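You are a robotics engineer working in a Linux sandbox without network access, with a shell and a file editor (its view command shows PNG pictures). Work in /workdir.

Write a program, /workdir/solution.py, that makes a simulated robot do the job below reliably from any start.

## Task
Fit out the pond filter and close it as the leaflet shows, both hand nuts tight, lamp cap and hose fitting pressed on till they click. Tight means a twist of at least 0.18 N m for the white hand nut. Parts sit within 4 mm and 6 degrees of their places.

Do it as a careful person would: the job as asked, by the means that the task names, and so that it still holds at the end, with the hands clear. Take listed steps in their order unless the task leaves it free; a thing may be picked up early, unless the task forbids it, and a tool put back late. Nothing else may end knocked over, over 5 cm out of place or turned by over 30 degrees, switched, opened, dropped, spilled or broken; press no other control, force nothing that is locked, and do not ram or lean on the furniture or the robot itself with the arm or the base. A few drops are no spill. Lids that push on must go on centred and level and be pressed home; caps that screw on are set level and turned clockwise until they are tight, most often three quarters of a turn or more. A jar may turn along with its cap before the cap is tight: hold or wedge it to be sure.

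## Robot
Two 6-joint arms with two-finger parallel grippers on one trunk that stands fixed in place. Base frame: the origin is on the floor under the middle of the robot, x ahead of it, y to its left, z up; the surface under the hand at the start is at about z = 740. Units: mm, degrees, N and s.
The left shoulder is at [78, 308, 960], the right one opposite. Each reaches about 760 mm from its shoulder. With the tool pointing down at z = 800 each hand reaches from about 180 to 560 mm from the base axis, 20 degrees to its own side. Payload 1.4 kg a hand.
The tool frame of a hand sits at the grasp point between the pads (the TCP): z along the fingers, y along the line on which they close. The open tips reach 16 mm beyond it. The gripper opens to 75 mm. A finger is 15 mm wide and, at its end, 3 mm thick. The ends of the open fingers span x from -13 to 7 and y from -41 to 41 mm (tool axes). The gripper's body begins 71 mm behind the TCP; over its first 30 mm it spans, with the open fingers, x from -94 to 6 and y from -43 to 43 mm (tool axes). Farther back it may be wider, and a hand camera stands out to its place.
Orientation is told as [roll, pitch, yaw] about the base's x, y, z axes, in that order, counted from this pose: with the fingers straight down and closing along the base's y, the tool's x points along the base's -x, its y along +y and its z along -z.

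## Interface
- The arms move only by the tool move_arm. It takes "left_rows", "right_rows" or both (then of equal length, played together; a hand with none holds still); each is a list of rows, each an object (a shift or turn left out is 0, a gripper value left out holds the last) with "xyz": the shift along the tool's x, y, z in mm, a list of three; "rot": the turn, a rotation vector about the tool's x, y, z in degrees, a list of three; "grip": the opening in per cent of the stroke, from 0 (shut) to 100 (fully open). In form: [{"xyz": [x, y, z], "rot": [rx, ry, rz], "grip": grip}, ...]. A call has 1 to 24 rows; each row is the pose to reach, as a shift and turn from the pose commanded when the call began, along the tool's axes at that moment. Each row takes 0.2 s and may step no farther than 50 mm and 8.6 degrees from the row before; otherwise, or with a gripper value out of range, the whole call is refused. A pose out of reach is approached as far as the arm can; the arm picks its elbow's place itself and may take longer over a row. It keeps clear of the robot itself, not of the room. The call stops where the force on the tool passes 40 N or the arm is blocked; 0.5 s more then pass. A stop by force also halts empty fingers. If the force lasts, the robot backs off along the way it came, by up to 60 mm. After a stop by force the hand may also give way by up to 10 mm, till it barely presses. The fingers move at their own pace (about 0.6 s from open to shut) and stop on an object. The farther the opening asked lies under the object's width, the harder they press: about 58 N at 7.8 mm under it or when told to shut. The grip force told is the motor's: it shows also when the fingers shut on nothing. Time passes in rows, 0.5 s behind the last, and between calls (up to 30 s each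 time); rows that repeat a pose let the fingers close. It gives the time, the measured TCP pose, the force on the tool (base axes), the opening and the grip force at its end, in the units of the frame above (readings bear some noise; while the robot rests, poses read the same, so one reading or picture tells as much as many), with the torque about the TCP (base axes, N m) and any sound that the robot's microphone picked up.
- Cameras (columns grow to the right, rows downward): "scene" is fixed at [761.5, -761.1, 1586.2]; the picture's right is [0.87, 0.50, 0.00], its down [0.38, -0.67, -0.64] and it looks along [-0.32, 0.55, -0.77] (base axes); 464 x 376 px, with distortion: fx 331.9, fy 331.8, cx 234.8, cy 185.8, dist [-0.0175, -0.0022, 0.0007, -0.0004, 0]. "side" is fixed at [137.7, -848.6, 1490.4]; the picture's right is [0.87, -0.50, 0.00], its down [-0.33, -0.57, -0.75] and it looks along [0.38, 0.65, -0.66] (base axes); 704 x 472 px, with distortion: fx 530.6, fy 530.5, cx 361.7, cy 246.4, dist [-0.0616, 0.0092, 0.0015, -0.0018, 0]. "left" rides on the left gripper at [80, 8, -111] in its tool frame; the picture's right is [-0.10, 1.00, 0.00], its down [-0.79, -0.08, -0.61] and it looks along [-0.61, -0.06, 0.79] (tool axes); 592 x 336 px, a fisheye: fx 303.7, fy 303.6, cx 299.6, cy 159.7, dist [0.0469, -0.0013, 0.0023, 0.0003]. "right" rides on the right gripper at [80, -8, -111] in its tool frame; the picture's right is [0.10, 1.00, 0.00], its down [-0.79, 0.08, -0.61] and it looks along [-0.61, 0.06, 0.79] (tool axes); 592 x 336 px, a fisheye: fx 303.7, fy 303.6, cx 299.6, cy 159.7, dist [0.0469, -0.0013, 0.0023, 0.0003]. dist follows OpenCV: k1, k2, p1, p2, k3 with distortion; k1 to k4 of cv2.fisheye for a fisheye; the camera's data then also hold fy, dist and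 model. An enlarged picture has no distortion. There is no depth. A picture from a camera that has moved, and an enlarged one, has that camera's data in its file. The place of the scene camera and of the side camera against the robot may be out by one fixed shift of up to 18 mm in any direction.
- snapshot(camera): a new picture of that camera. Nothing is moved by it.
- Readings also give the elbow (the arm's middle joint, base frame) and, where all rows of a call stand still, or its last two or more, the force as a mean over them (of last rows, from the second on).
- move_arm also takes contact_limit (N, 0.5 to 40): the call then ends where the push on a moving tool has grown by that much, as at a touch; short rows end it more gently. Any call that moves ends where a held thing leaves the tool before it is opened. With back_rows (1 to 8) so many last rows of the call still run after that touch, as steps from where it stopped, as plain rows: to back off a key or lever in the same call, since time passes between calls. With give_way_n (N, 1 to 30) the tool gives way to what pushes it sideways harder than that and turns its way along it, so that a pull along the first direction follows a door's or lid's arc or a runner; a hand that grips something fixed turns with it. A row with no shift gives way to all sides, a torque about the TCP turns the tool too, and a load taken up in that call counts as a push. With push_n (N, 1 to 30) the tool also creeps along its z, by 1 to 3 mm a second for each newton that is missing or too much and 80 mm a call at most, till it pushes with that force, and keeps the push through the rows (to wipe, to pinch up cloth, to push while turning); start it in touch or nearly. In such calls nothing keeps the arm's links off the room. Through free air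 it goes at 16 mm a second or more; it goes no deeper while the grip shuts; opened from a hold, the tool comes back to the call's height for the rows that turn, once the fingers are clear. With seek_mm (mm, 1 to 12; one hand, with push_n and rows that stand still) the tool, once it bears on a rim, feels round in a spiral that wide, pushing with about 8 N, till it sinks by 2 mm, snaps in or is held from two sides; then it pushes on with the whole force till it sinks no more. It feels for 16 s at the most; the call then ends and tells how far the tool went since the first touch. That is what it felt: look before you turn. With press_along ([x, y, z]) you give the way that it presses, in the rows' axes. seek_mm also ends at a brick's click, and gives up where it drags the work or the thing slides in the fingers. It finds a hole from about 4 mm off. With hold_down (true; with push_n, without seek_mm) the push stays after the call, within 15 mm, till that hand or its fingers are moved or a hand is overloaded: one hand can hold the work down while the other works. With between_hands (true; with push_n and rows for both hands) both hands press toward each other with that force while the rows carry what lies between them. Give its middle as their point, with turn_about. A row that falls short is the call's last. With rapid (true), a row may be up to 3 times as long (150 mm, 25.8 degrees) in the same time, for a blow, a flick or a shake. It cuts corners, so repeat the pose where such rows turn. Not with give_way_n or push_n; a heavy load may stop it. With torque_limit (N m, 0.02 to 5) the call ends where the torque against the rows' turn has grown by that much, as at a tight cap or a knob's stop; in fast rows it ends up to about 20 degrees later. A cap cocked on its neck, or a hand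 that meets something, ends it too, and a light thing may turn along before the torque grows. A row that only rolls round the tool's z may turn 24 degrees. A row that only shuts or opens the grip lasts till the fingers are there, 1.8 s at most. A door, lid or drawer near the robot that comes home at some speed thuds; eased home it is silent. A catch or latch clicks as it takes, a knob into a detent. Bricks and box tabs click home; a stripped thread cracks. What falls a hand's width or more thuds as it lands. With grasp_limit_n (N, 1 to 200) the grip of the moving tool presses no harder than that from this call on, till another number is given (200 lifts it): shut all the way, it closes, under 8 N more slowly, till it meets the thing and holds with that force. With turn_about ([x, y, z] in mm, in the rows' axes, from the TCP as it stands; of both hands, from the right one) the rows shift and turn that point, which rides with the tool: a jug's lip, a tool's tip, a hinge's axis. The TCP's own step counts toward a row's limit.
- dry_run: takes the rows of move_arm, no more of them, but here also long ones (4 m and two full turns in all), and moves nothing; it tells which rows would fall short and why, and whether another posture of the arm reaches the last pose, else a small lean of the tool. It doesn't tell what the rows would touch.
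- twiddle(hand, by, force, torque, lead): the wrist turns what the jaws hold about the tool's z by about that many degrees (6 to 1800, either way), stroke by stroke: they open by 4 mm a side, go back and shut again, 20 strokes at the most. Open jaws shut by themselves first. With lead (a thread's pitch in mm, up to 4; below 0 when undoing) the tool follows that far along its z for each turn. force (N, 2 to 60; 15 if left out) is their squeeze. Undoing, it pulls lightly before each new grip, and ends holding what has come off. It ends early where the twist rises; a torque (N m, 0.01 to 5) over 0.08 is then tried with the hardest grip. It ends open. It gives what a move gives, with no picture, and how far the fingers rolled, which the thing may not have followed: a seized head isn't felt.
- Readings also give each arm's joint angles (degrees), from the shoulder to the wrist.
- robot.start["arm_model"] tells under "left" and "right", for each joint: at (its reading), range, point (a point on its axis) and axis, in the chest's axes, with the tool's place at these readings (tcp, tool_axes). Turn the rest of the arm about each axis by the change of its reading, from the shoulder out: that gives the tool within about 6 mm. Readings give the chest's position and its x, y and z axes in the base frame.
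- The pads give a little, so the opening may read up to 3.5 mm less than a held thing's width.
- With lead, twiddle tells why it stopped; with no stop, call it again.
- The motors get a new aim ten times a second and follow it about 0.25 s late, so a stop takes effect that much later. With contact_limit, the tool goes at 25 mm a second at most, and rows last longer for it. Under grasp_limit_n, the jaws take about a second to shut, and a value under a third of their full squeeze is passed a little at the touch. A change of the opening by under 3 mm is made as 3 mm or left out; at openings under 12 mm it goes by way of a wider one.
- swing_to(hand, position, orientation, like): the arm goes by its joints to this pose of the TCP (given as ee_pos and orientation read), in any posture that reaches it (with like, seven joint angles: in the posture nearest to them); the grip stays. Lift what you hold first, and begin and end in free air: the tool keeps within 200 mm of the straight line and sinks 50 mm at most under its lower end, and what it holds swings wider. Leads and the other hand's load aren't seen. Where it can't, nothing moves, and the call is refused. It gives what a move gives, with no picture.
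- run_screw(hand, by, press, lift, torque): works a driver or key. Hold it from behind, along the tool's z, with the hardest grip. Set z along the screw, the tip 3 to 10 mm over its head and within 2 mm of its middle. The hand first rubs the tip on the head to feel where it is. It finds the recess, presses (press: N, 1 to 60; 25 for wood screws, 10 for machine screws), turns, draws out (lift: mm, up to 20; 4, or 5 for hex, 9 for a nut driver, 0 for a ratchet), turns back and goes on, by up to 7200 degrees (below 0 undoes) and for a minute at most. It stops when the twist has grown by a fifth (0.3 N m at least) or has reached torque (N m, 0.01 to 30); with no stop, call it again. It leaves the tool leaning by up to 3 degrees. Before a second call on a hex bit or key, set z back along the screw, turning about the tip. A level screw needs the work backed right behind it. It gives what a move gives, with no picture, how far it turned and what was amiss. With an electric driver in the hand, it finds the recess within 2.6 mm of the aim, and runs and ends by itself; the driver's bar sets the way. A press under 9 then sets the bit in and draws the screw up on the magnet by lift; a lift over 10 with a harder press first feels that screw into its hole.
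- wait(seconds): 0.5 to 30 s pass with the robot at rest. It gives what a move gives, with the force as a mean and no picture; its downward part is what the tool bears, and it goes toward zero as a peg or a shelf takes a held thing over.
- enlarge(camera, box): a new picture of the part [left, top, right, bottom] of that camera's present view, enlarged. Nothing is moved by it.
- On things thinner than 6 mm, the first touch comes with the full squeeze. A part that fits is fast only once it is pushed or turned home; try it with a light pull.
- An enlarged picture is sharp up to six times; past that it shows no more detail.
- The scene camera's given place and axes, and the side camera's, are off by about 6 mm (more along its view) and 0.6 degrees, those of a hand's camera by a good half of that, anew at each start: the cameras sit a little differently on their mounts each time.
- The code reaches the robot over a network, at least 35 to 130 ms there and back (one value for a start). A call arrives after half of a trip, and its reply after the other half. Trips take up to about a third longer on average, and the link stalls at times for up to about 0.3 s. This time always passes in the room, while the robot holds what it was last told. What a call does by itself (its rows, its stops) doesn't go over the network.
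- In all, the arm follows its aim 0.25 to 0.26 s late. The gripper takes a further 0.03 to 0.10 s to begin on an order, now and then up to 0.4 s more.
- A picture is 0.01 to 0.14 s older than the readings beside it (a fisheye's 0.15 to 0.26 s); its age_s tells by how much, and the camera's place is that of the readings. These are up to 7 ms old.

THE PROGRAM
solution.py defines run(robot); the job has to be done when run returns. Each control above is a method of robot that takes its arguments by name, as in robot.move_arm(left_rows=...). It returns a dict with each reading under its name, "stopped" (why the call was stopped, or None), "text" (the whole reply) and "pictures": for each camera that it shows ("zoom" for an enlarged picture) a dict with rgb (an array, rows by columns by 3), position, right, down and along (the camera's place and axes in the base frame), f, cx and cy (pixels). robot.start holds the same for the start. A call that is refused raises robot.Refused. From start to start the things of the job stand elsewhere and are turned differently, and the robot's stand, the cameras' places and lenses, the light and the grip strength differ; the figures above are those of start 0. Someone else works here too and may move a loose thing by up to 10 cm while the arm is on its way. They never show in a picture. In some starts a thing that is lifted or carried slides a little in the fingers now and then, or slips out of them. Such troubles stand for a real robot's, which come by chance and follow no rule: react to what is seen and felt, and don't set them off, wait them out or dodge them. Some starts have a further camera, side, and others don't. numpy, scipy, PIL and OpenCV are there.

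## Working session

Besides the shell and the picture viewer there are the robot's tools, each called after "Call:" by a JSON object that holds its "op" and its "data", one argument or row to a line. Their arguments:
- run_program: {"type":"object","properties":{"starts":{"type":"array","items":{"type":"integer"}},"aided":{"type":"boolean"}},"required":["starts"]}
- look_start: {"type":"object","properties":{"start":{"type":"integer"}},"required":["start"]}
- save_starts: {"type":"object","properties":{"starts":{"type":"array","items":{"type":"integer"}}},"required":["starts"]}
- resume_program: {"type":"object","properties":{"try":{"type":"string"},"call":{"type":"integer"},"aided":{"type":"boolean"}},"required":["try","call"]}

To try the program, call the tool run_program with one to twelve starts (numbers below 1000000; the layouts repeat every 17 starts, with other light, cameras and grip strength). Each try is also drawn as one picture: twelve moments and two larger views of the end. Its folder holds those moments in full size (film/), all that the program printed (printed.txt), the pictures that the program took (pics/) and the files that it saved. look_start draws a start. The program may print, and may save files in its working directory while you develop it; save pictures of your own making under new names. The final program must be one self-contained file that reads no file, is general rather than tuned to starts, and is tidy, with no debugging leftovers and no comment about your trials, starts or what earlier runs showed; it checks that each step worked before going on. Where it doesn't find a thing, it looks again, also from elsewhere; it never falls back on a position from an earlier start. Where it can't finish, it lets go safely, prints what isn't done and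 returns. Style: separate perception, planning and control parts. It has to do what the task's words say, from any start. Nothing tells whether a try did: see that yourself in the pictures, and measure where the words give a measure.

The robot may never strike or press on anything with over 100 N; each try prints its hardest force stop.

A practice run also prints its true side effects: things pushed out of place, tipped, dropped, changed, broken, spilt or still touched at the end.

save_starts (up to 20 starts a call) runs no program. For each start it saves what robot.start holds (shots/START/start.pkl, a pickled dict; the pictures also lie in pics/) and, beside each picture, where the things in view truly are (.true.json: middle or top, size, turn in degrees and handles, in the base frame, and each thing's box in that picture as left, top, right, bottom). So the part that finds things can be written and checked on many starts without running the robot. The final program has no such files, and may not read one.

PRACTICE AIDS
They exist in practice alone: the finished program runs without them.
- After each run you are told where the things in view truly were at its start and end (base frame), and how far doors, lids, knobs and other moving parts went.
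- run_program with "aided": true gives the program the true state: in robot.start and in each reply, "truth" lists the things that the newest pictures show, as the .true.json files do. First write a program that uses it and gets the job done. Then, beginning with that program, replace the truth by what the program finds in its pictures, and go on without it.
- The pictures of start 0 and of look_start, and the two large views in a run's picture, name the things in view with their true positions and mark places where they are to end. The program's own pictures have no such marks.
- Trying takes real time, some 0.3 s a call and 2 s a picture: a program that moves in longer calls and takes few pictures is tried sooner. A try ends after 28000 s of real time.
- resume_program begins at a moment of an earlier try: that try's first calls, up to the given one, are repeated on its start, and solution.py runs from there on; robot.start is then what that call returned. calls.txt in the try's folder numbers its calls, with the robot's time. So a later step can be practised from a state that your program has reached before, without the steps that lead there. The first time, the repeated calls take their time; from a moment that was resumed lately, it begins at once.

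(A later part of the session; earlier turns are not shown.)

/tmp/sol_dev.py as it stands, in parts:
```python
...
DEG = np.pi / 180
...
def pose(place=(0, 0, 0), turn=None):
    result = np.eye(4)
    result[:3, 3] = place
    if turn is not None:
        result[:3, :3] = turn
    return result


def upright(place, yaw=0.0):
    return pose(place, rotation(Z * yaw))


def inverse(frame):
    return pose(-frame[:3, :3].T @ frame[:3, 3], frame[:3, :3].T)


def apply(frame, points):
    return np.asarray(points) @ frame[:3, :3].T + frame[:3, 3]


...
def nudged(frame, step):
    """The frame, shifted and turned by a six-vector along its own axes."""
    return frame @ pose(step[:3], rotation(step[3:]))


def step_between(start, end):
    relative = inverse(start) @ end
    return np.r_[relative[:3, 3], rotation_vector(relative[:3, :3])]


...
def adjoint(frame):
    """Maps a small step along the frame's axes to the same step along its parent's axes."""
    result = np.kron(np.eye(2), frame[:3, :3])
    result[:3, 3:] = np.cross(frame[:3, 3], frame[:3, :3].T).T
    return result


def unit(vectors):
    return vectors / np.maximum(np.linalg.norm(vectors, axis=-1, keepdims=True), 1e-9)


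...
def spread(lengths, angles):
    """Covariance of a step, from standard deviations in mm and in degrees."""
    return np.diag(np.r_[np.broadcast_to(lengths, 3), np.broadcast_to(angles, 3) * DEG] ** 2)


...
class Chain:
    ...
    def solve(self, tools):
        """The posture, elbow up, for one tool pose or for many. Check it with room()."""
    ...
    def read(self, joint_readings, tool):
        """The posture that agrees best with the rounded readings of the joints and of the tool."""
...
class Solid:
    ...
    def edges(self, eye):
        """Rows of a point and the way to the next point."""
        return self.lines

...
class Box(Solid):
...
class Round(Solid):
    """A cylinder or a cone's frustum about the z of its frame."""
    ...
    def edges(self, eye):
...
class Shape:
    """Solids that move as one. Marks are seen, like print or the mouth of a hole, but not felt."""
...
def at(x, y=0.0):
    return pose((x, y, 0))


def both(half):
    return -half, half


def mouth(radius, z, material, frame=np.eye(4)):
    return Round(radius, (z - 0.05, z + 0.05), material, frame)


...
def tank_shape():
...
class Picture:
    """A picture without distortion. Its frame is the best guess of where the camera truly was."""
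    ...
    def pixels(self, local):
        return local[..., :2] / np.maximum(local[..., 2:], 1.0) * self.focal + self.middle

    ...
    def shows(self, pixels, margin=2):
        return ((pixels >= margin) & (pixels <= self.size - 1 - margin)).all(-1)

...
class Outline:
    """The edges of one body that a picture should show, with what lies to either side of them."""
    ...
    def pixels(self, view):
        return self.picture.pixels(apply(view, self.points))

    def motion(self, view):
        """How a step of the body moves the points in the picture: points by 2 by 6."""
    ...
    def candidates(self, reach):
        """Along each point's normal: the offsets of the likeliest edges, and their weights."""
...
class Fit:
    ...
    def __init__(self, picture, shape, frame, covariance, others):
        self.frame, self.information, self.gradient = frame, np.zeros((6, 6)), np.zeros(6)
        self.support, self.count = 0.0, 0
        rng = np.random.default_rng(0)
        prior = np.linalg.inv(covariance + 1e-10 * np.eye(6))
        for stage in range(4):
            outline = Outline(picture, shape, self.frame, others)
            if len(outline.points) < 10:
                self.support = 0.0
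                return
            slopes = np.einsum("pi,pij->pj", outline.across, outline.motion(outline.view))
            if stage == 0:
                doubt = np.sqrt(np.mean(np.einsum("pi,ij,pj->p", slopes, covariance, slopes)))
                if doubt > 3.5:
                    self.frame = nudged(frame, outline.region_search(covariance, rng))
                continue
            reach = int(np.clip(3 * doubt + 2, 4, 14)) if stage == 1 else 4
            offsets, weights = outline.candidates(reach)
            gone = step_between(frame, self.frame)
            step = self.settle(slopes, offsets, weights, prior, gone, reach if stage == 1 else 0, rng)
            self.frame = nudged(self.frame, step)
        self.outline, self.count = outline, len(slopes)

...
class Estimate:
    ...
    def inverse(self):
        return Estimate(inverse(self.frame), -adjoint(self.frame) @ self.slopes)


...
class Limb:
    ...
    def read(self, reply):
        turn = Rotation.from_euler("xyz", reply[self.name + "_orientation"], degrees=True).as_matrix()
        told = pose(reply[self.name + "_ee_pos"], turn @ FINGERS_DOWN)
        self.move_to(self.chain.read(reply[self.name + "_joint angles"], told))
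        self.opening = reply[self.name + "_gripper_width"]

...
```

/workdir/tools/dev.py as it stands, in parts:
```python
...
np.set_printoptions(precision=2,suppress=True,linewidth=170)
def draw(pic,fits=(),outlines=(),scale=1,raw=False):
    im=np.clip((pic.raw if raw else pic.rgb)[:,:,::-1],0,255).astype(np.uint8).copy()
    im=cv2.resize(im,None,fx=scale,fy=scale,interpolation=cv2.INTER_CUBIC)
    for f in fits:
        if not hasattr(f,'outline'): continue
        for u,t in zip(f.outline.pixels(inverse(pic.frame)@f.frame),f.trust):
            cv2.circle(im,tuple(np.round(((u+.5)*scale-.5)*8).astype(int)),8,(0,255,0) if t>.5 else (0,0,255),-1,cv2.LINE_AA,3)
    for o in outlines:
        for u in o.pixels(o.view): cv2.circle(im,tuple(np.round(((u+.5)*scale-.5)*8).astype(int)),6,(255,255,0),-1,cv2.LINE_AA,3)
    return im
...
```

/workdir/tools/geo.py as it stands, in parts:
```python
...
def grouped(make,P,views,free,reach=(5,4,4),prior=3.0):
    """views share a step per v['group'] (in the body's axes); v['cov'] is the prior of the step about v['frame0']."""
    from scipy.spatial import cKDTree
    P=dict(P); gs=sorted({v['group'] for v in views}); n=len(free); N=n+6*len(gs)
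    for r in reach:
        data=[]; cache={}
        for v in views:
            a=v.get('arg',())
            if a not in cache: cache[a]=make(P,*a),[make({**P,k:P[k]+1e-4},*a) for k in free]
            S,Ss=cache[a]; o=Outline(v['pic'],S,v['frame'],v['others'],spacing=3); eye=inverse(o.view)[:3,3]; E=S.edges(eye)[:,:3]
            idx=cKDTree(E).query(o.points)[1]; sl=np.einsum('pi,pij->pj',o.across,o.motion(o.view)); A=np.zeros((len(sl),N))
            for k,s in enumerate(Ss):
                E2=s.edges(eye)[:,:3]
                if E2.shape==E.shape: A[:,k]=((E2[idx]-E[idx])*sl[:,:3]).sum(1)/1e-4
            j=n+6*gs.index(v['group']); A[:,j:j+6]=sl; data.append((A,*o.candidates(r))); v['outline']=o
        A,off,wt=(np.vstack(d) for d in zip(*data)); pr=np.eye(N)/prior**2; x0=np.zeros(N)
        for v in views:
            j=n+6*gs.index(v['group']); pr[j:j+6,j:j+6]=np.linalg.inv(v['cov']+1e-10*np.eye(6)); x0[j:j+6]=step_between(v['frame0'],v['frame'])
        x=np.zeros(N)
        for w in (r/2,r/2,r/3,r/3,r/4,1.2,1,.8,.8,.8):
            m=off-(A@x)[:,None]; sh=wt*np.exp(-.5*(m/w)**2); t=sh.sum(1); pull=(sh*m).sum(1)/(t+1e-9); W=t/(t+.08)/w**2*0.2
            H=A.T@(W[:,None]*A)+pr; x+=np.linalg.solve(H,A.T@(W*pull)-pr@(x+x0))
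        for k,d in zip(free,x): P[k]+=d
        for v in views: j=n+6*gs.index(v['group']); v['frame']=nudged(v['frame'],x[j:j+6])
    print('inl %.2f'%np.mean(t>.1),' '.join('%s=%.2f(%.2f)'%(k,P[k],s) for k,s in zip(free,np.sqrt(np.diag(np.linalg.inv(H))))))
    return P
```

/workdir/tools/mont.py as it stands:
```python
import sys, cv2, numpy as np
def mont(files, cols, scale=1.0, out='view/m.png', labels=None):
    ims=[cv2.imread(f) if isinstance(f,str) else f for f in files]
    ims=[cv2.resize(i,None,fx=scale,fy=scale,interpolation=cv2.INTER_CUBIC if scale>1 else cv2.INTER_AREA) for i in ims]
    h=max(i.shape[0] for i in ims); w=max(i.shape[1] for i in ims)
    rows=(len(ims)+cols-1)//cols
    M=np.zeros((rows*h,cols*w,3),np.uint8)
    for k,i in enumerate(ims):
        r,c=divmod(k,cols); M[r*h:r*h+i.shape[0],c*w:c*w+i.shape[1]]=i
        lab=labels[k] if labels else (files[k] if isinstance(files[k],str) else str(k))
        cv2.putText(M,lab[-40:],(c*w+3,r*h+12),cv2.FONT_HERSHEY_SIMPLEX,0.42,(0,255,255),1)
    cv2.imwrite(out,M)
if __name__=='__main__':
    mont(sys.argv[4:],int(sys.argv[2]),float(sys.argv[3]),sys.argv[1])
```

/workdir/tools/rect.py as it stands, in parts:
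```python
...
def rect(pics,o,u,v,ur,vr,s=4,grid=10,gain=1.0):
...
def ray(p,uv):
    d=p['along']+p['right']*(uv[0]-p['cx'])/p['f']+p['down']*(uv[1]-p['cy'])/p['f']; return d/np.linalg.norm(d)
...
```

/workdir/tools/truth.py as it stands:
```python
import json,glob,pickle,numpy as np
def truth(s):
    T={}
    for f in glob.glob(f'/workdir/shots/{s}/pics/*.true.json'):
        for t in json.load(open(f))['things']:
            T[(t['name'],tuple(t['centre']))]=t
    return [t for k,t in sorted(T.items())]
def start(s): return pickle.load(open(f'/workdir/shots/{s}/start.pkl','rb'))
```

View /workdir/view/m2.png

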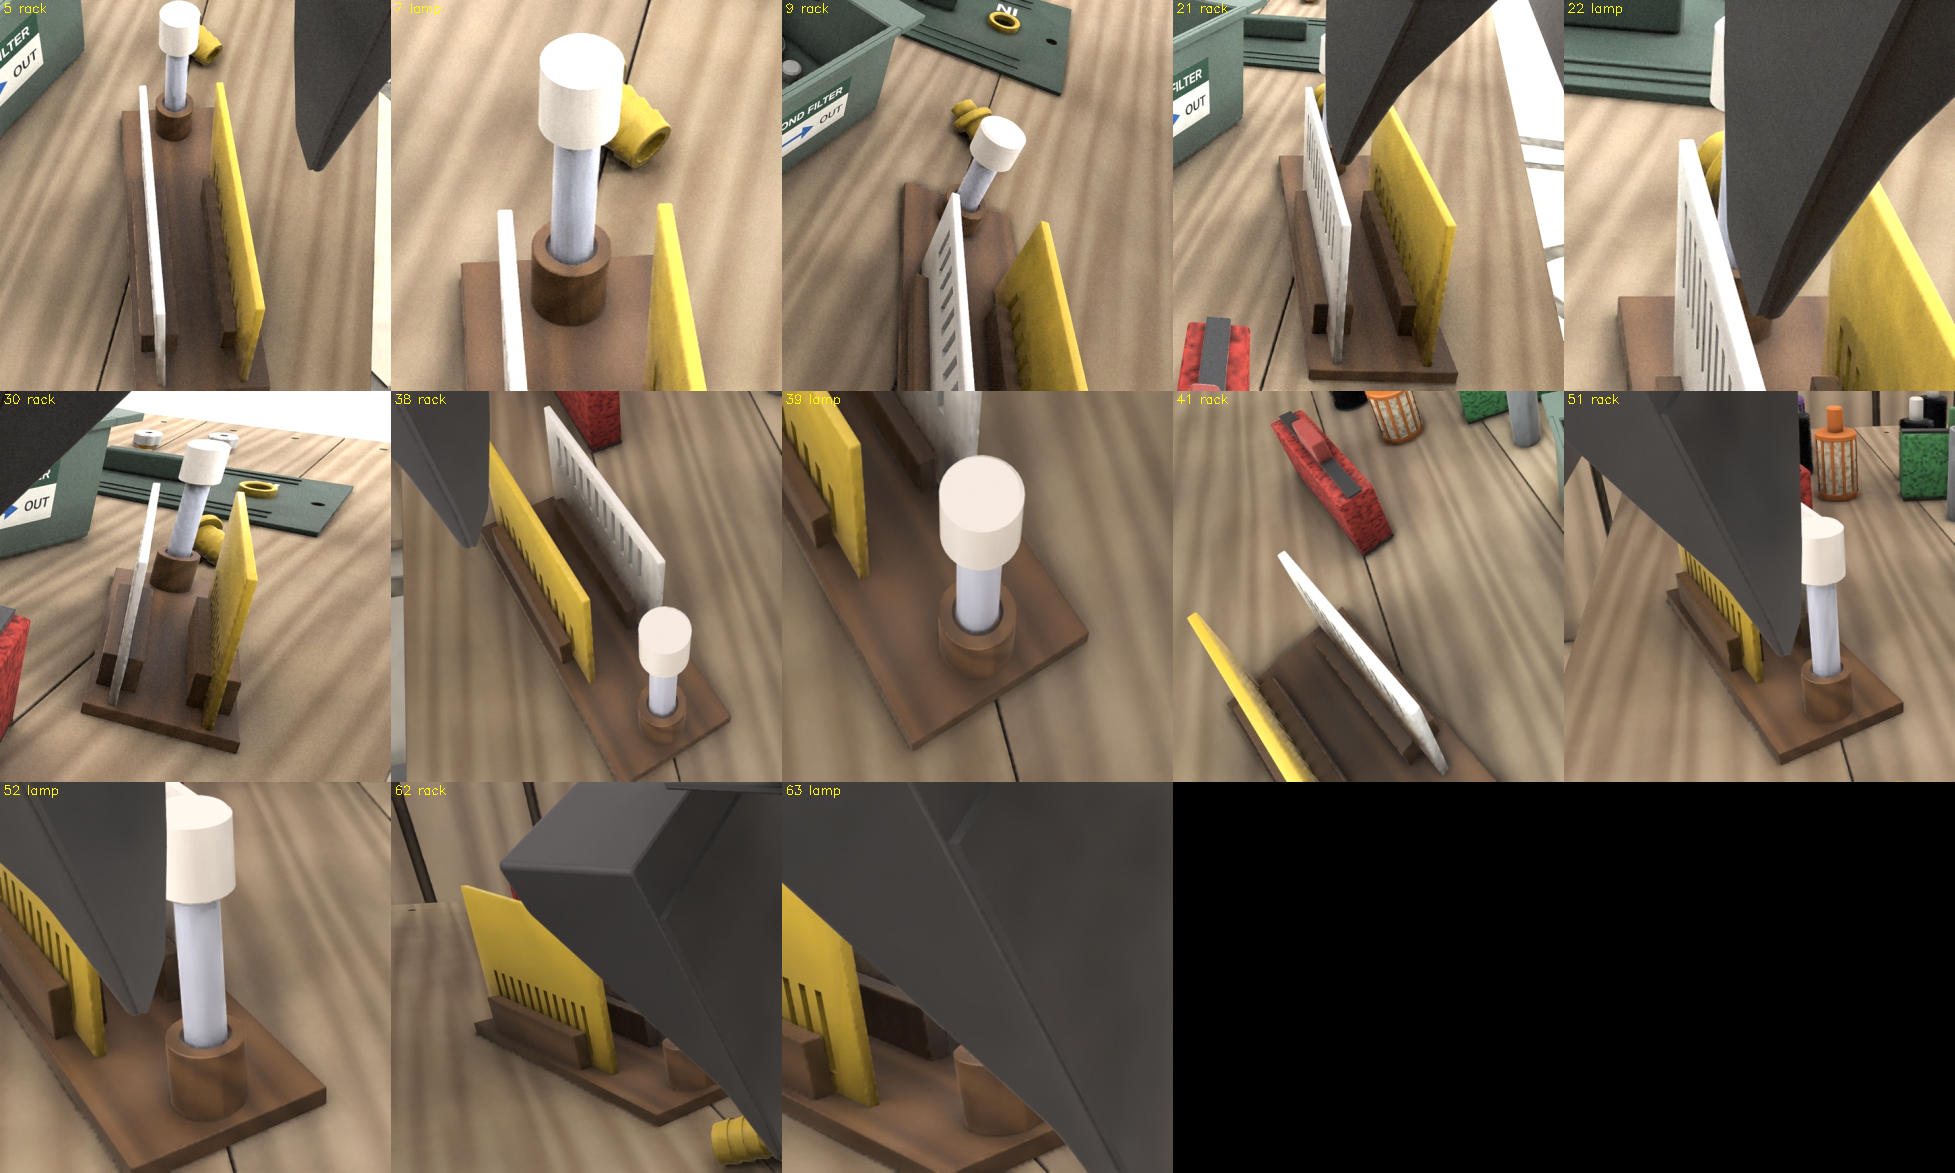

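View /workdir/view/m.png

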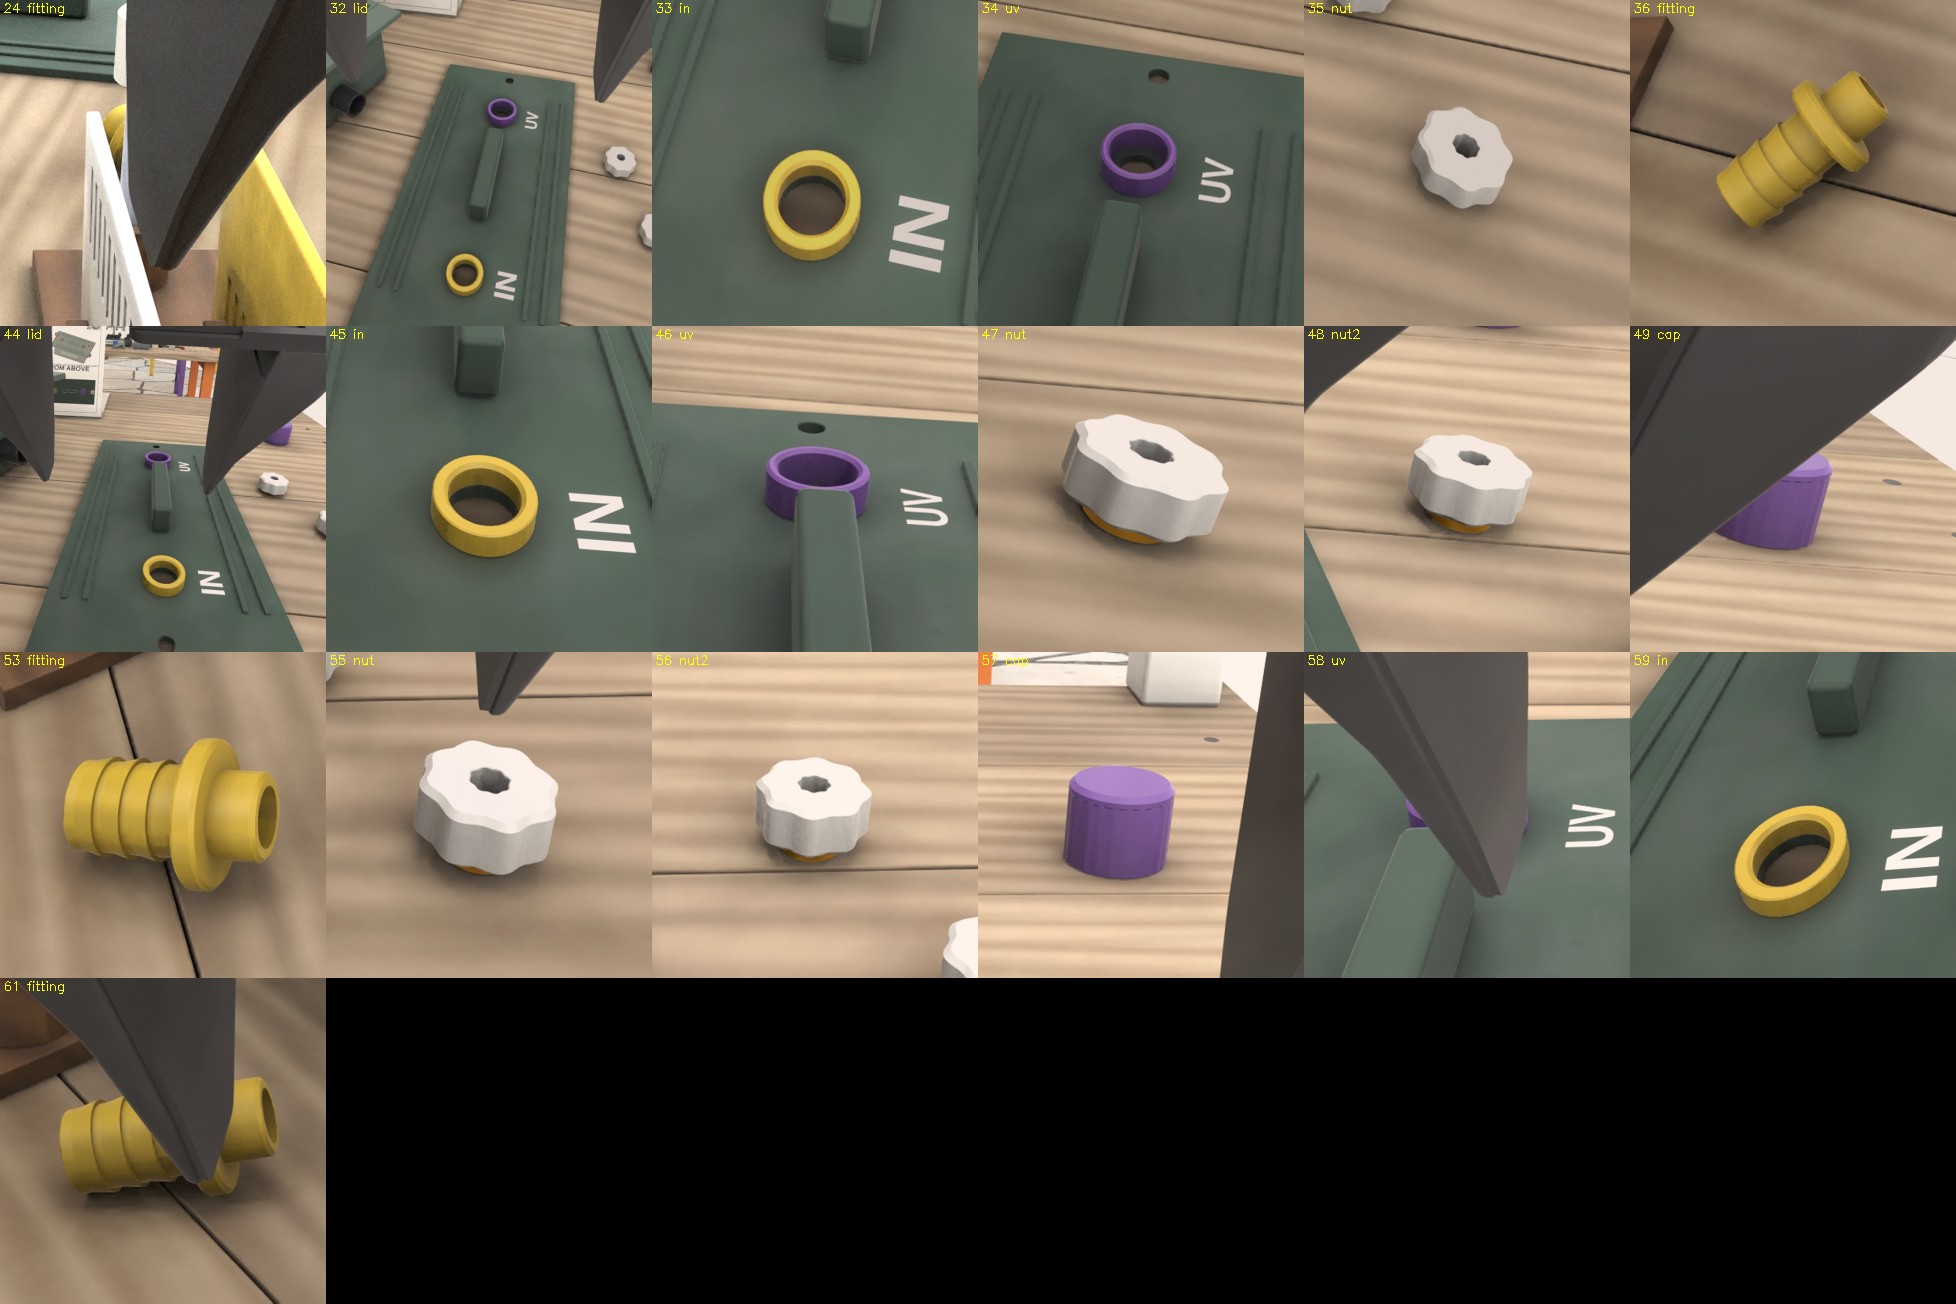

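```bash
cd /workdir; cat > /tmp/a.py <<'E'
import sys; sys.path[:0]=['/workdir/tools']
from dev import *
from rect import rect,ray
C=pickle.load(open('view/close.pkl','rb'))
def prof(i,c,ur,vr,s):
    p=C[i]['pic']; d=unit(np.r_[np.array(c)-p['position'][:2],0])
    return rect([p],(*c,740),np.cross(d,Z),Z,ur,vr,s,grid=5,gain=1.2)
def hit(i,uv,z):
    p=C[i]['pic']; d=ray(p,(591-uv[0],591-uv[1])); return p['position']+d*(z-p['position'][2])/d[2]
cap=hit(57,((1120-978)/.55,(785-652)/.55),774); print(cap)
ims=[prof(15,(486,302),(-30,30),(-12,105),6),prof(16,(392,269),(-30,30),(-12,105),6),prof(18,(496,177),(-30,30),(-12,105),6),prof(52,(321,-86),(-30,30),(0,117),6)]
b=np.vstack([prof(48,(479,-477),(-30,30),(-12,38),6),prof(57,cap[:2],(-30,30),(-12,55),6)])
mont(ims+[b],5,labels=list('abcde'))
E
python /tmp/a.py
```

```text
[ 625.52 -533.14  774.  ]
```

View /workdir/view/m.png

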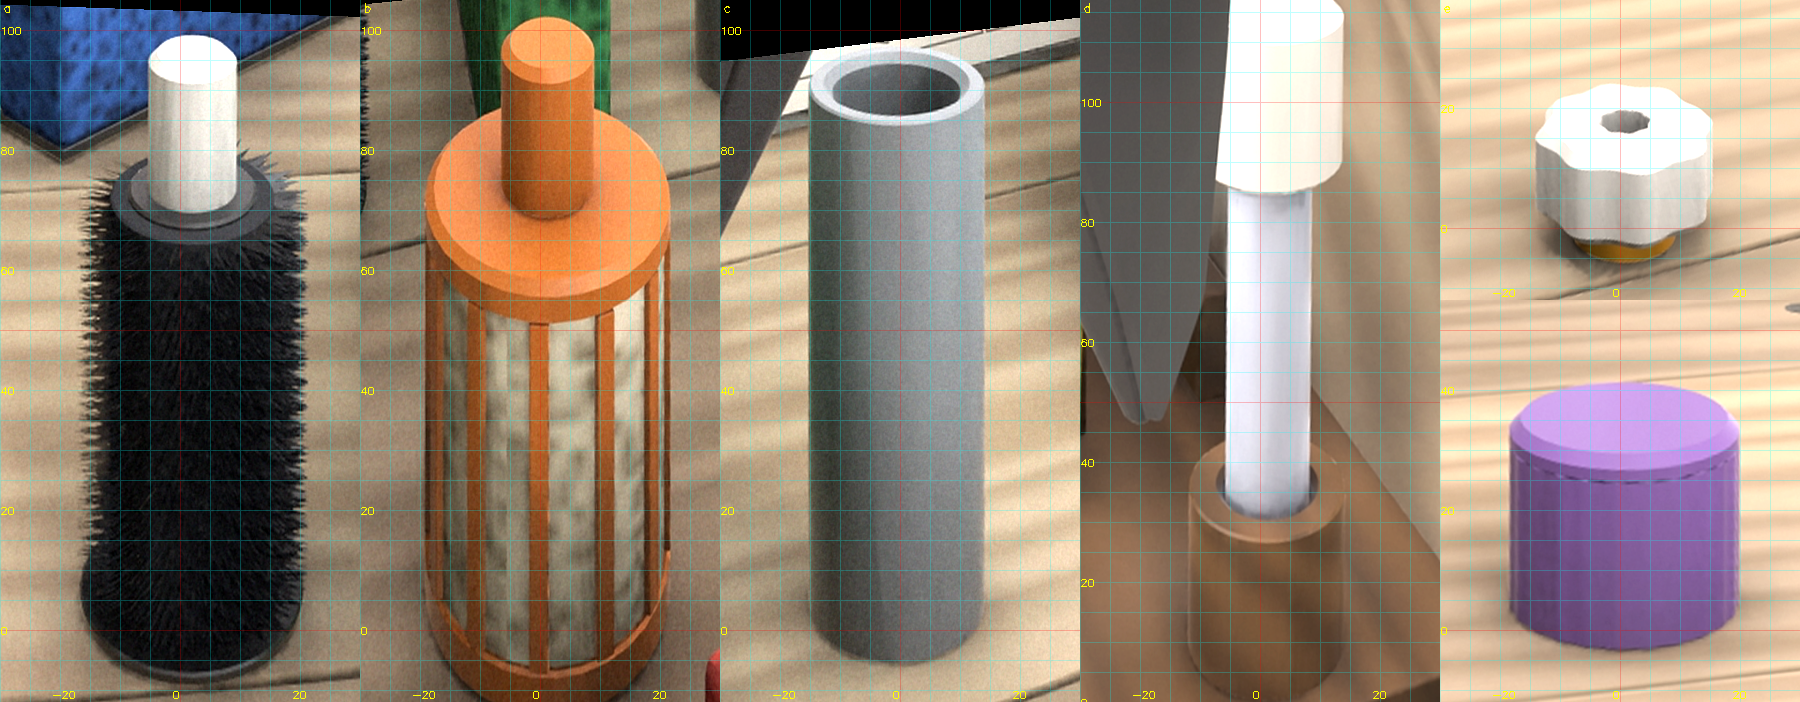

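```bash
cd /workdir; cat > /tmp/a.py <<'E'
import sys; sys.path[:0]=['/workdir/tools']
from dev import *
from rect import rect,ray
C=pickle.load(open('view/close.pkl','rb'))
def pl(i,F,o,u,v,ur,vr,s,gain=1.3):
    R=F[:3,:3]; return rect([C[i]['pic']],apply(F,o),R@u,R@v,ur,vr,s,grid=10,gain=gain)
L=upright((432,-351,740),2*DEG); K=upright((290,19.5,740),17*DEG); P=upright((321,204,740),13*DEG); G=upright((522,237,740),-98*DEG)
a=pl(32,L,(0,0,6),X,Y,(-165,165),(-85,85),2.8,1.6); b=pl(32,L,(0,0,30),X,Y,(-165,165),(-25,25),2.8,1.6)
c=pl(5,K,(0,0,8),Y,-X,(-150,90),(-50,50),3.85); d=pl(38,K,(0,0,8),Y,-X,(-150,90),(-50,50),3.85)
e=pl(62,K,(-24,0,0),-Y,Z,(-90,150),(-5,105),3.85)
f=pl(6,P,(0,0,94),Y,-X,(-80,80),(-20,20),5.7); g=pl(3,P,(-13,0,0),-Y,Z,(-80,80),(-5,100),4)
def stack(l):
    w=max(i.shape[1] for i in l); return np.vstack([np.pad(i,((0,4),(0,w-i.shape[1]),(0,0))) for i in l])
mont([stack([a,b,f,g]),stack([c,d,e])],2,labels=['',''])
E
python /tmp/a.py
```

```text
(no output)
```

View /workdir/view/m.png

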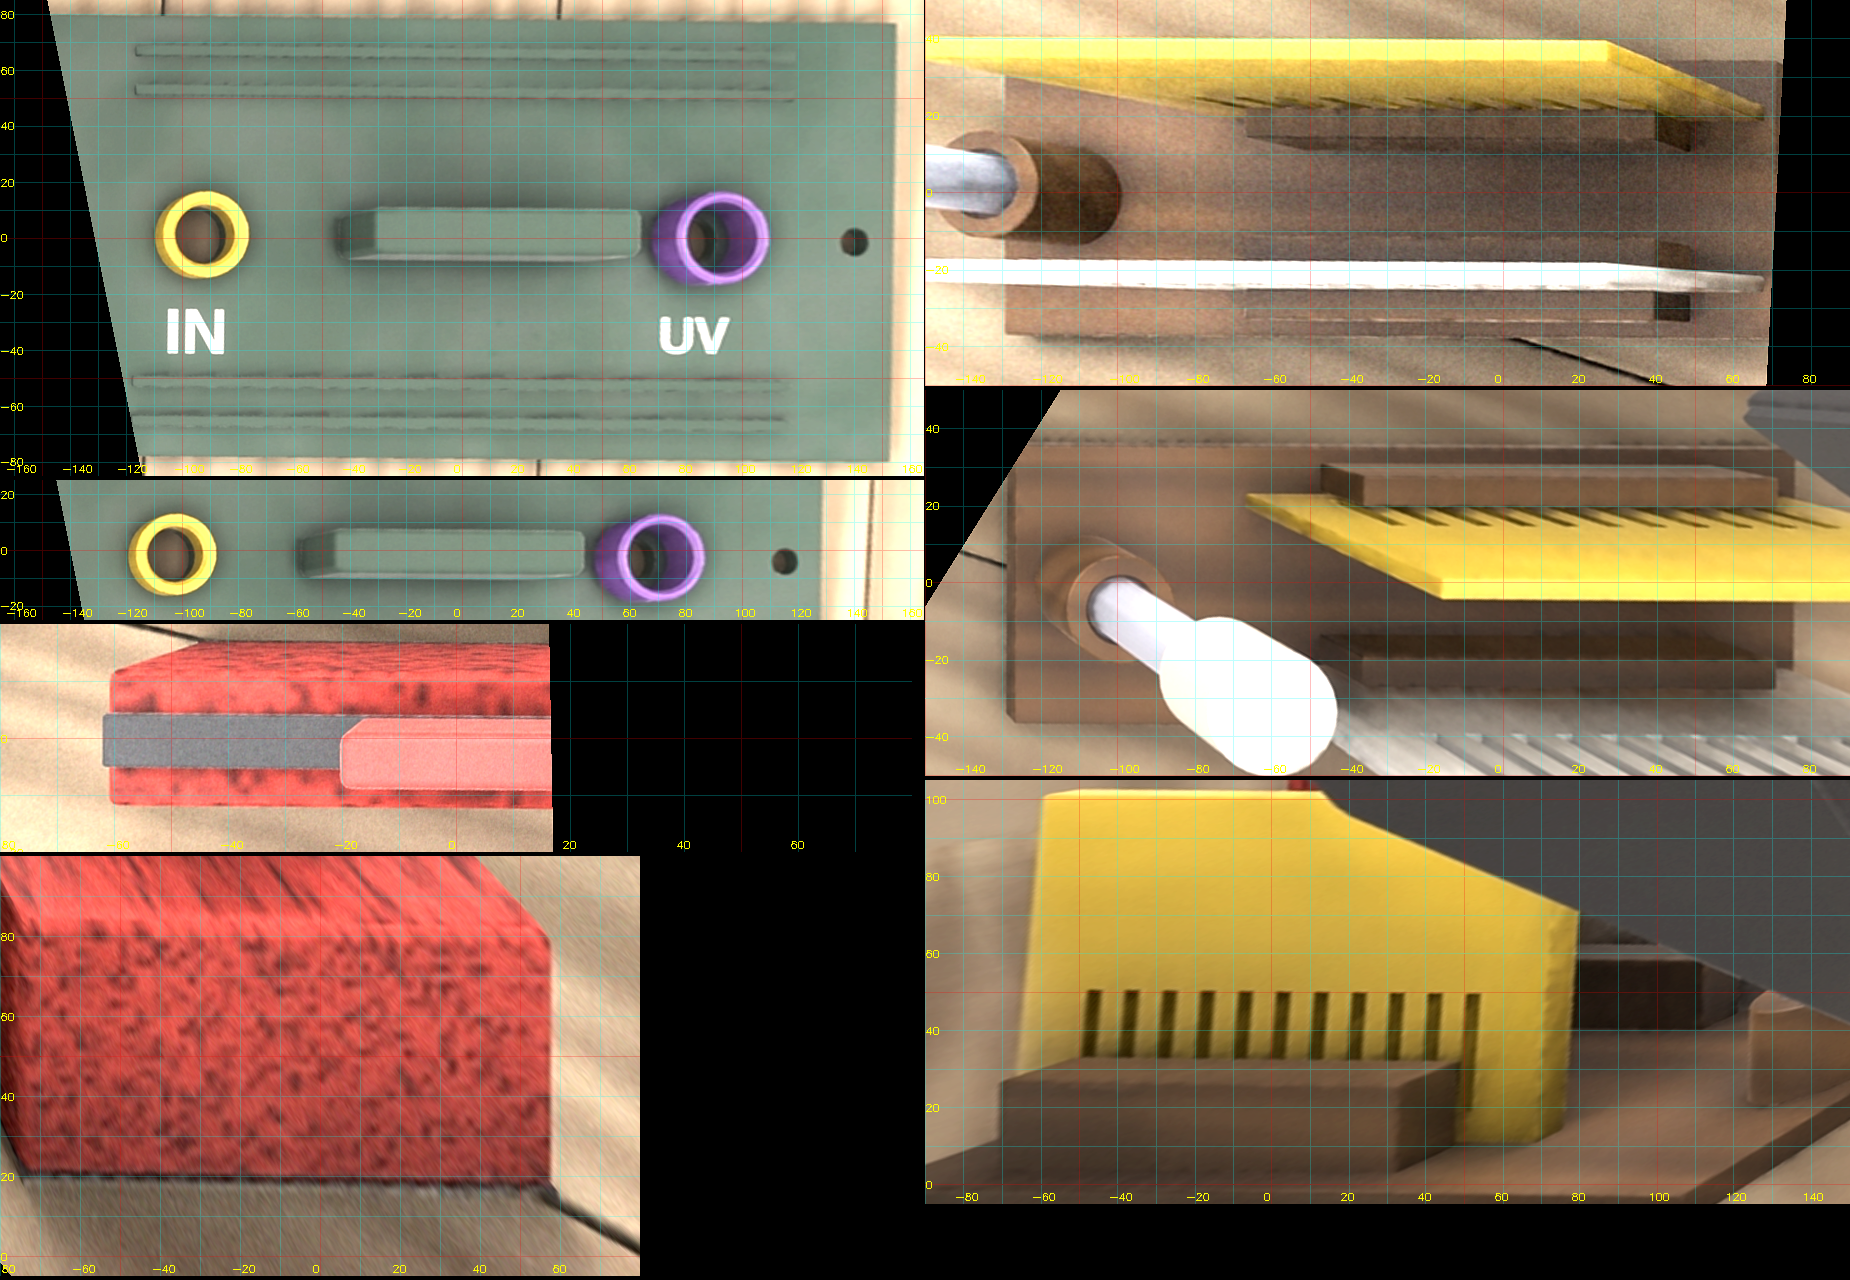

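```bash
cd /workdir; cat > tools/bundle.py <<'E'
from dev import *
from scipy.spatial import cKDTree
import scipy.sparse as sp
def bundle(makers,P,free,things,views,reaches=(10,6,4,3),camcov=spread(2.5,.5),prior=2.0,maxpx=None,verbose=True):
    """things: {id: dict(kind,arg,frame,cov,scene)}; views: dict(pic,group,scene,extra). Params are (kind,name)."""
    gs=sorted({v['group'] for v in views}); ids=list(things); n=len(free); N=n+6*len(gs)+6*len(ids)
    for v in views: v.setdefault('frame0',v['pic'].frame)
    for t in things.values(): t.setdefault('frame0',t['frame'])
    P0={k:dict(v) for k,v in P.items()}
    for r in reaches:
        cache={}
        for t in things.values():
            key=t['kind'],t.get('arg',())
            if key not in cache:
                mk=makers[key[0]]; Q=P.get(key[0],{})
                cache[key]=mk(Q,*key[1]),{i:mk({**Q,k:Q[k]+1e-4},*key[1]) for i,(kind,k) in enumerate(free) if kind==key[0]}
            t['shape'],t['d']=cache[key]
        rows=[];offs=[];wts=[];own=[]
        for v in views:
            pic=v['pic']; v['outlines']=[]; here={k:t for k,t in things.items() if t['scene']==v['scene']}
            for k,t in here.items():
                S=t['shape']; loc=apply(inverse(pic.frame)@t['frame'],S.centre); px=pic.focal/max(loc[2],1)
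                if loc[2]<30 or not pic.shows(pic.pixels(loc),-S.radius*px) or px<0.7: continue
                others=[(u['shape'],u['frame']) for j,u in here.items() if j!=k]+v['extra']
                o=Outline(pic,S,t['frame'],others,spacing=5,most=200)
                if len(o.points)<10: continue
                eye=inverse(o.view)[:3,3]; E=S.edges(eye)[:,:3]; idx=cKDTree(E).query(o.points)[1]
                sl=np.einsum('pi,pij->pj',o.across,o.motion(o.view)); A=np.zeros((len(sl),N))
                for i,s in t['d'].items():
                    E2=s.edges(eye)[:,:3]
                    if E2.shape==E.shape: A[:,i]=((E2[idx]-E[idx])*sl[:,:3]).sum(1)/1e-4
                j=n+6*gs.index(v['group']); A[:,j:j+6]=-sl@adjoint(inverse(o.view))
                j=n+6*len(gs)+6*ids.index(k); A[:,j:j+6]=sl
                scale=max(1,px/1.5); reach=int(min(r*scale,30)); off,wt=o.candidates(reach)
                rows.append(sp.csr_matrix(A/scale)); offs.append(off/scale); wts.append(wt); own+=[t['kind']]*len(sl); v['outlines'].append(o)
        A=sp.vstack(rows).tocsr(); off=np.vstack(offs); wt=np.vstack(wts); pr=np.eye(N)/prior**2; x0=np.zeros(N); own=np.array(own)
        x0[:n]=[P[a][b]-P0[a][b] for a,b in free]
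        for v in views:
            j=n+6*gs.index(v['group']); pr[j:j+6,j:j+6]=np.linalg.inv(camcov); x0[j:j+6]=step_between(v['frame0'],v['pic'].frame)
        for i,k in enumerate(ids):
            t=things[k]; j=n+6*len(gs)+6*i; pr[j:j+6,j:j+6]=np.linalg.inv(t['cov']+1e-10*np.eye(6)); x0[j:j+6]=step_between(t['frame0'],t['frame'])
        x=np.zeros(N)
        for w in [max(w,.6) for w in (r/2,r/2,r/3,r/3,r/4,r/4,r/5,r/6,r/6,r/6)]:
            m=off-(A@x)[:,None]; sh=wt*np.exp(-.5*(m/w)**2); t=sh.sum(1); pull=(sh*m).sum(1)/(t+1e-9); W=t/(t+.08)/w**2*0.2
            H=(A.T@sp.diags(W)@A).toarray()+pr; x+=np.linalg.solve(H,A.T@(W*pull)-pr@(x+x0))
        for (a,b),d in zip(free,x): P[a][b]+=d
        for v in views: j=n+6*gs.index(v['group']); v['pic'].camera.value=nudged(v['pic'].frame,x[j:j+6])
        for i,k in enumerate(ids): j=n+6*len(gs)+6*i; things[k]['frame']=nudged(things[k]['frame'],x[j:j+6])
    sd=np.sqrt(np.diag(np.linalg.inv(H)))
    if verbose:
      for kind in dict.fromkeys(own):
        print(kind,'inl %.2f'%np.mean(t[own==kind]>.1),' '.join('%s=%.2f%s'%(b,P[a][b],'' if s<.15 else '(%.1f)'%s) for (a,b),s in zip(free,sd) if a==kind))
def overlay(v,scale=1):
    return np.ascontiguousarray(draw(v['pic'],outlines=v['outlines'],scale=scale)[::-1,::-1])
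E
cat > exp/shapes1.py <<'E'
def knob(P,z0,mat,top=92): return [Round(P['kr'],(z0,top-P['kc']),mat),Round((P['kr'],P['kr']-P['kc']),(top-P['kc'],top),mat)]
def m_lid(P):
    z=P['z']
    return Shape([Box(both(P['x']),both(P['y']),(0,z),'lid'),Box(both(P['hx']),both(P['hy']),(z,P['hz']),'lid'),
      Round(P['ir'],(z,P['iz']),'yellow',at(P['ix'])),Round(P['ur'],(z,P['uz']),'purple',at(P['ux']))],
      [mouth(P['im'],P['iz'],'any',at(P['ix'])),mouth(P['um'],P['uz'],'any',at(P['ux']))]+[mouth(P['sr'],z,'any',at(x)) for x in both(P['sx'])])
def m_div(P,c): return Shape([Box(both(P['t']),both(P['y']),(0,P['z']),c)])
def m_pad(P,c): return Shape([Box(both(P['bx']),both(P['by']),(0,P['bz']),'dark'),Box(both(P['x']),both(P['y']),(P['bz'],P['z']),c),
   Box(both(P['sx']),both(P['sy']),(P['z'],P['sz']),'dark'),Box(both(P['tx']),both(P['ty']),(P['sz'],P['top']),c)])
def m_brush(P): return Shape([Round(P['br'],(0,P['bz']),'black'),Round(P['r'],(P['bz'],P['z']),'black'),Round(P['dr'],(P['z'],P['dz']),'dark',sharp=False)]+knob(P,P['dz'],'white',P['top']))
def m_cart(P,c): return Shape([Round(P['r'],(0,P['bz']),c),Round(P['r']-.3,(P['bz'],P['z0']),'any',sharp=False),Round(P['r'],(P['z0'],P['z']-P['c']),c),Round((P['r'],P['r']-P['c']),(P['z']-P['c'],P['z']),c)]+knob(P,P['z'],c,P['top']))
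def m_pipe(P): return Shape([Round(P['r'],(0,P['top']),'pipe')],[mouth(P['m'],P['top'],'any')])
def m_lamp(P): return Shape([Round(P['r'],(0,P['z']),'glass'),Round(P['hr'],(P['z'],P['top']),'white')])
def m_nut(P): return Shape([Round(P['br'],(0,P['z']),'any'),Round(P['r'],(P['z'],P['top']),'white')],[mouth(P['m'],P['top'],'any')])
def m_cap(P): return Shape([Round(P['r'],(0,P['top']-P['c']),'purple'),Round((P['r'],P['r']-P['c']),(P['top']-P['c'],P['top']),'purple')])
def m_rack(P): return Shape([Box(both(P['x']),(P['y0'],P['y1']),(0,P['z']),'rack'),Round(P['sr'],(P['z'],P['sz']),'rack',at(0,P['sy']))]+
   [Box((c+s*P['g'],c+s*P['w']),both(P['ry']),(P['z'],P['rz']),'rack') for c in both(P['c']) for s in(-1,1)])
def m_fit(P): return Shape([Round(P['sr'],(-P['sl'],0),'yellow'),Round(P['fr'],(0,P['fz']),'yellow'),Round(P['br'],(P['fz'],P['top']),'yellow')],[mouth(P['m'],z,'any') for z in(-P['sl'],P['top'])])
makers=dict(tank=lambda P:tank_shape(),lid=m_lid,divider=m_div,pad=m_pad,brush=m_brush,cartridge=m_cart,standpipe=m_pipe,lamp=m_lamp,nut=m_nut,cap=m_cap,rack=m_rack,fitting=m_fit)
P=dict(lid=dict(x=156,y=79,z=6,hx=45,hy=8,hz=30,ir=15,iz=13,ix=-95,ur=16,uz=18,ux=84,im=11,um=13,sr=5,sx=142),divider=dict(t=2,y=69,z=88),
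 pad=dict(bx=13,by=68.5,bz=2,x=12.5,y=66,z=72,sx=5,sy=66,sz=74,tx=5,ty=20,top=94),brush=dict(br=18.5,bz=2,r=17.5,z=70,dr=13,dz=72,kr=7.5,kc=1.5,top=92),
 cartridge=dict(r=20.5,bz=6,z0=66,z=72,c=1.5,kr=7.7,kc=1.5,top=92),standpipe=dict(r=14.8,top=88,m=11.5),lamp=dict(r=7,z=84,hr=12,top=106),nut=dict(br=8.5,z=5,r=14.2,top=19,m=4),
 cap=dict(r=19,top=34,c=1.5),rack=dict(x=36,y0=-129,y1=74,z=8,sr=13,sz=33,sy=-110,g=3.5,w=11,c=22,ry=50,rz=26),fitting=dict(sr=10,sl=12,fr=17,fz=6,br=11,top=34,m=7))
def from_truth(T,scene):
    out={}
    for i,t in enumerate(T):
        kind=next(k for k in makers if k in t['name'].replace('filter lid','lid').split())
        arg=(t['name'].split()[0],) if kind in('divider','pad','cartridge') else ()
        loose=kind in('divider','lamp')
        out[scene,kind,i]=dict(kind=kind,arg=arg,scene=scene,frame=upright([*t['centre'][:2],t['foot_top_z'][0]],t['yaw']*DEG),cov=spread((1.5,.4,.3),(.3,2,.4)) if kind=='divider' else spread((.6,.6,.3),(.6,.6,.4)) if loose else spread((.35,.35,.1),(.1,.1,.35)))
    d=[t for t in T if 'divider' in t['name']]
    if len(d)==2: out[scene,'rack',0]=dict(kind='rack',scene=scene,frame=upright([*np.mean([t['centre'][:2] for t in d],0),740],d[0]['yaw']*DEG),cov=spread((1.5,.5,.1),(.1,.1,.5)))
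    return out
E
cat > exp/t9.py <<'E'
import sys; sys.path[:0]=['/workdir/tools']
from bundle import *
from truth import truth
from rect import ray
exec(open('exp/shapes1.py').read())
C=pickle.load(open('view/close.pkl','rb'))
table=(Shape([Box((180,890),(-660,555),(700,740),'wood',sharp=False)]),np.eye(4))
views=[dict(pic=Picture(c['pic']),group=c['group'],scene=0,extra=[table,c['hand']],tag=c['tag']) for c in C]
things=from_truth(truth(0),0)
things[0,'cap',0]=dict(kind='cap',scene=0,frame=upright((625.5,-533,740)),cov=spread((5,5,.1),(.1,.1,.1)))
def hit(i,uv,z):
    p=C[i]['pic']; d=ray(p,(591-uv[0],591-uv[1])); return p['position']+d*(z-p['position'][2])/d[2]
a=hit(36,((1872-1630)/.55,95/.55),759); b=hit(36,((1738-1630)/.55,200/.55),752); w=unit(b-a); print(a,b,np.linalg.norm(a-b))
things[0,'fitting',0]=dict(kind='fitting',scene=0,frame=pose(a+12*w,np.column_stack([unit(np.cross(Z,w)),np.cross(w,unit(np.cross(Z,w))),w])),cov=spread(3,(5,5,.1)))
free=[(a,b) for a in P for b in P[a]]
bundle(makers,P,[],things,views,reaches=(10,6),verbose=False)
bundle(makers,P,free,things,views,reaches=(6,4,3,3))
print(things[0,'fitting',0]['frame'],things[0,'cap',0]['frame'][:3,3])
for k,t in things.items():
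    if k[1] in('divider','lamp','rack'): print(k,step_between(t['frame0'],t['frame'])*[1,1,1,57,57,57])
pickle.dump((P,{k:{j:t[j] for j in t if j not in('shape','d')} for k,t in things.items()},[v['pic'].frame for v in views]),open('view/bundle.pkl','wb'))
sel=[15,16,18,52,48,57,53,45,34,32,5,38,6,19,12]
mont([overlay(views[i]) for i in sel],5,0.66,labels=[str(i) for i in sel])
E
time python exp/t9.py
```

```text
[ 347.37 -187.18  759.  ] [ 308.56 -161.94  752.  ] 46.820729365704395
brush inl 0.87 br=18.82 bz=5.59 r=18.38 z=65.34 dr=13.00(2.0) dz=68.92(0.2) kr=7.54 kc=-0.02 top=90.55
cartridge inl 0.95 r=21.00 bz=8.34 z0=66.28 z=67.02 c=0.63 kr=7.97 kc=-0.08 top=90.46
pad inl 0.88 bx=12.56 by=68.01 bz=4.36 x=12.80 y=67.66 z=68.27 sx=4.80 sy=68.21 sz=71.84 tx=4.56 ty=19.48 top=92.76
divider inl 0.90 t=1.99 y=68.76 z=87.62(0.2)
rack inl 0.77 x=35.86 y0=-127.71 y1=71.90 z=7.58 sr=12.71 sz=33.26 sy=-109.99 g=2.66 w=9.87 c=22.03 ry=49.68 rz=29.54
standpipe inl 0.96 r=14.84 top=87.22 m=10.77
tank inl 0.80 
lamp inl 0.94 r=7.06 z=81.25(0.3) hr=12.08 top=104.83(0.3)
fitting inl 0.79 sr=9.76 sl=12.02 fr=16.49 fz=5.93 br=10.62 top=35.76 m=6.89
lid inl 0.87 x=155.98 y=78.85 z=4.87 hx=44.84(0.2) hy=7.12 hz=28.06 ir=14.91 iz=12.14 ix=-95.04 ur=15.89 uz=15.78(0.2) ux=84.22(0.2) im=10.50 um=12.45 sr=4.97 sx=141.99(0.2)
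nut inl 0.92 br=8.38(0.2) z=6.60(0.2) r=14.52 top=17.94(0.2) m=3.36
cap inl 0.97 r=19.85 top=31.94(0.4) c=2.06(0.5)
[[  -0.54   -0.17   -0.82  335.86]
 [  -0.84    0.11    0.53 -181.65]
 [   0.      0.98   -0.2   757.73]
 [   0.      0.      0.      1.  ]] [ 643.22 -536.84  740.02]
(0, 'lamp', 11) [-0.07  0.25 -0.09  0.05  0.05  0.  ]
(0, 'divider', 12) [-1.1  -0.12  0.06 -0.06  1.54  0.08]
(0, 'divider', 15) [-1.13 -0.06  0.21 -0.04  1.54  0.03]
(0, 'rack', 0) [-1.08 -0.08  0.13 -0.02 -0.03  0.05]
real	0m18.627s
user	0m18.488s
sys	0m0.418s
```

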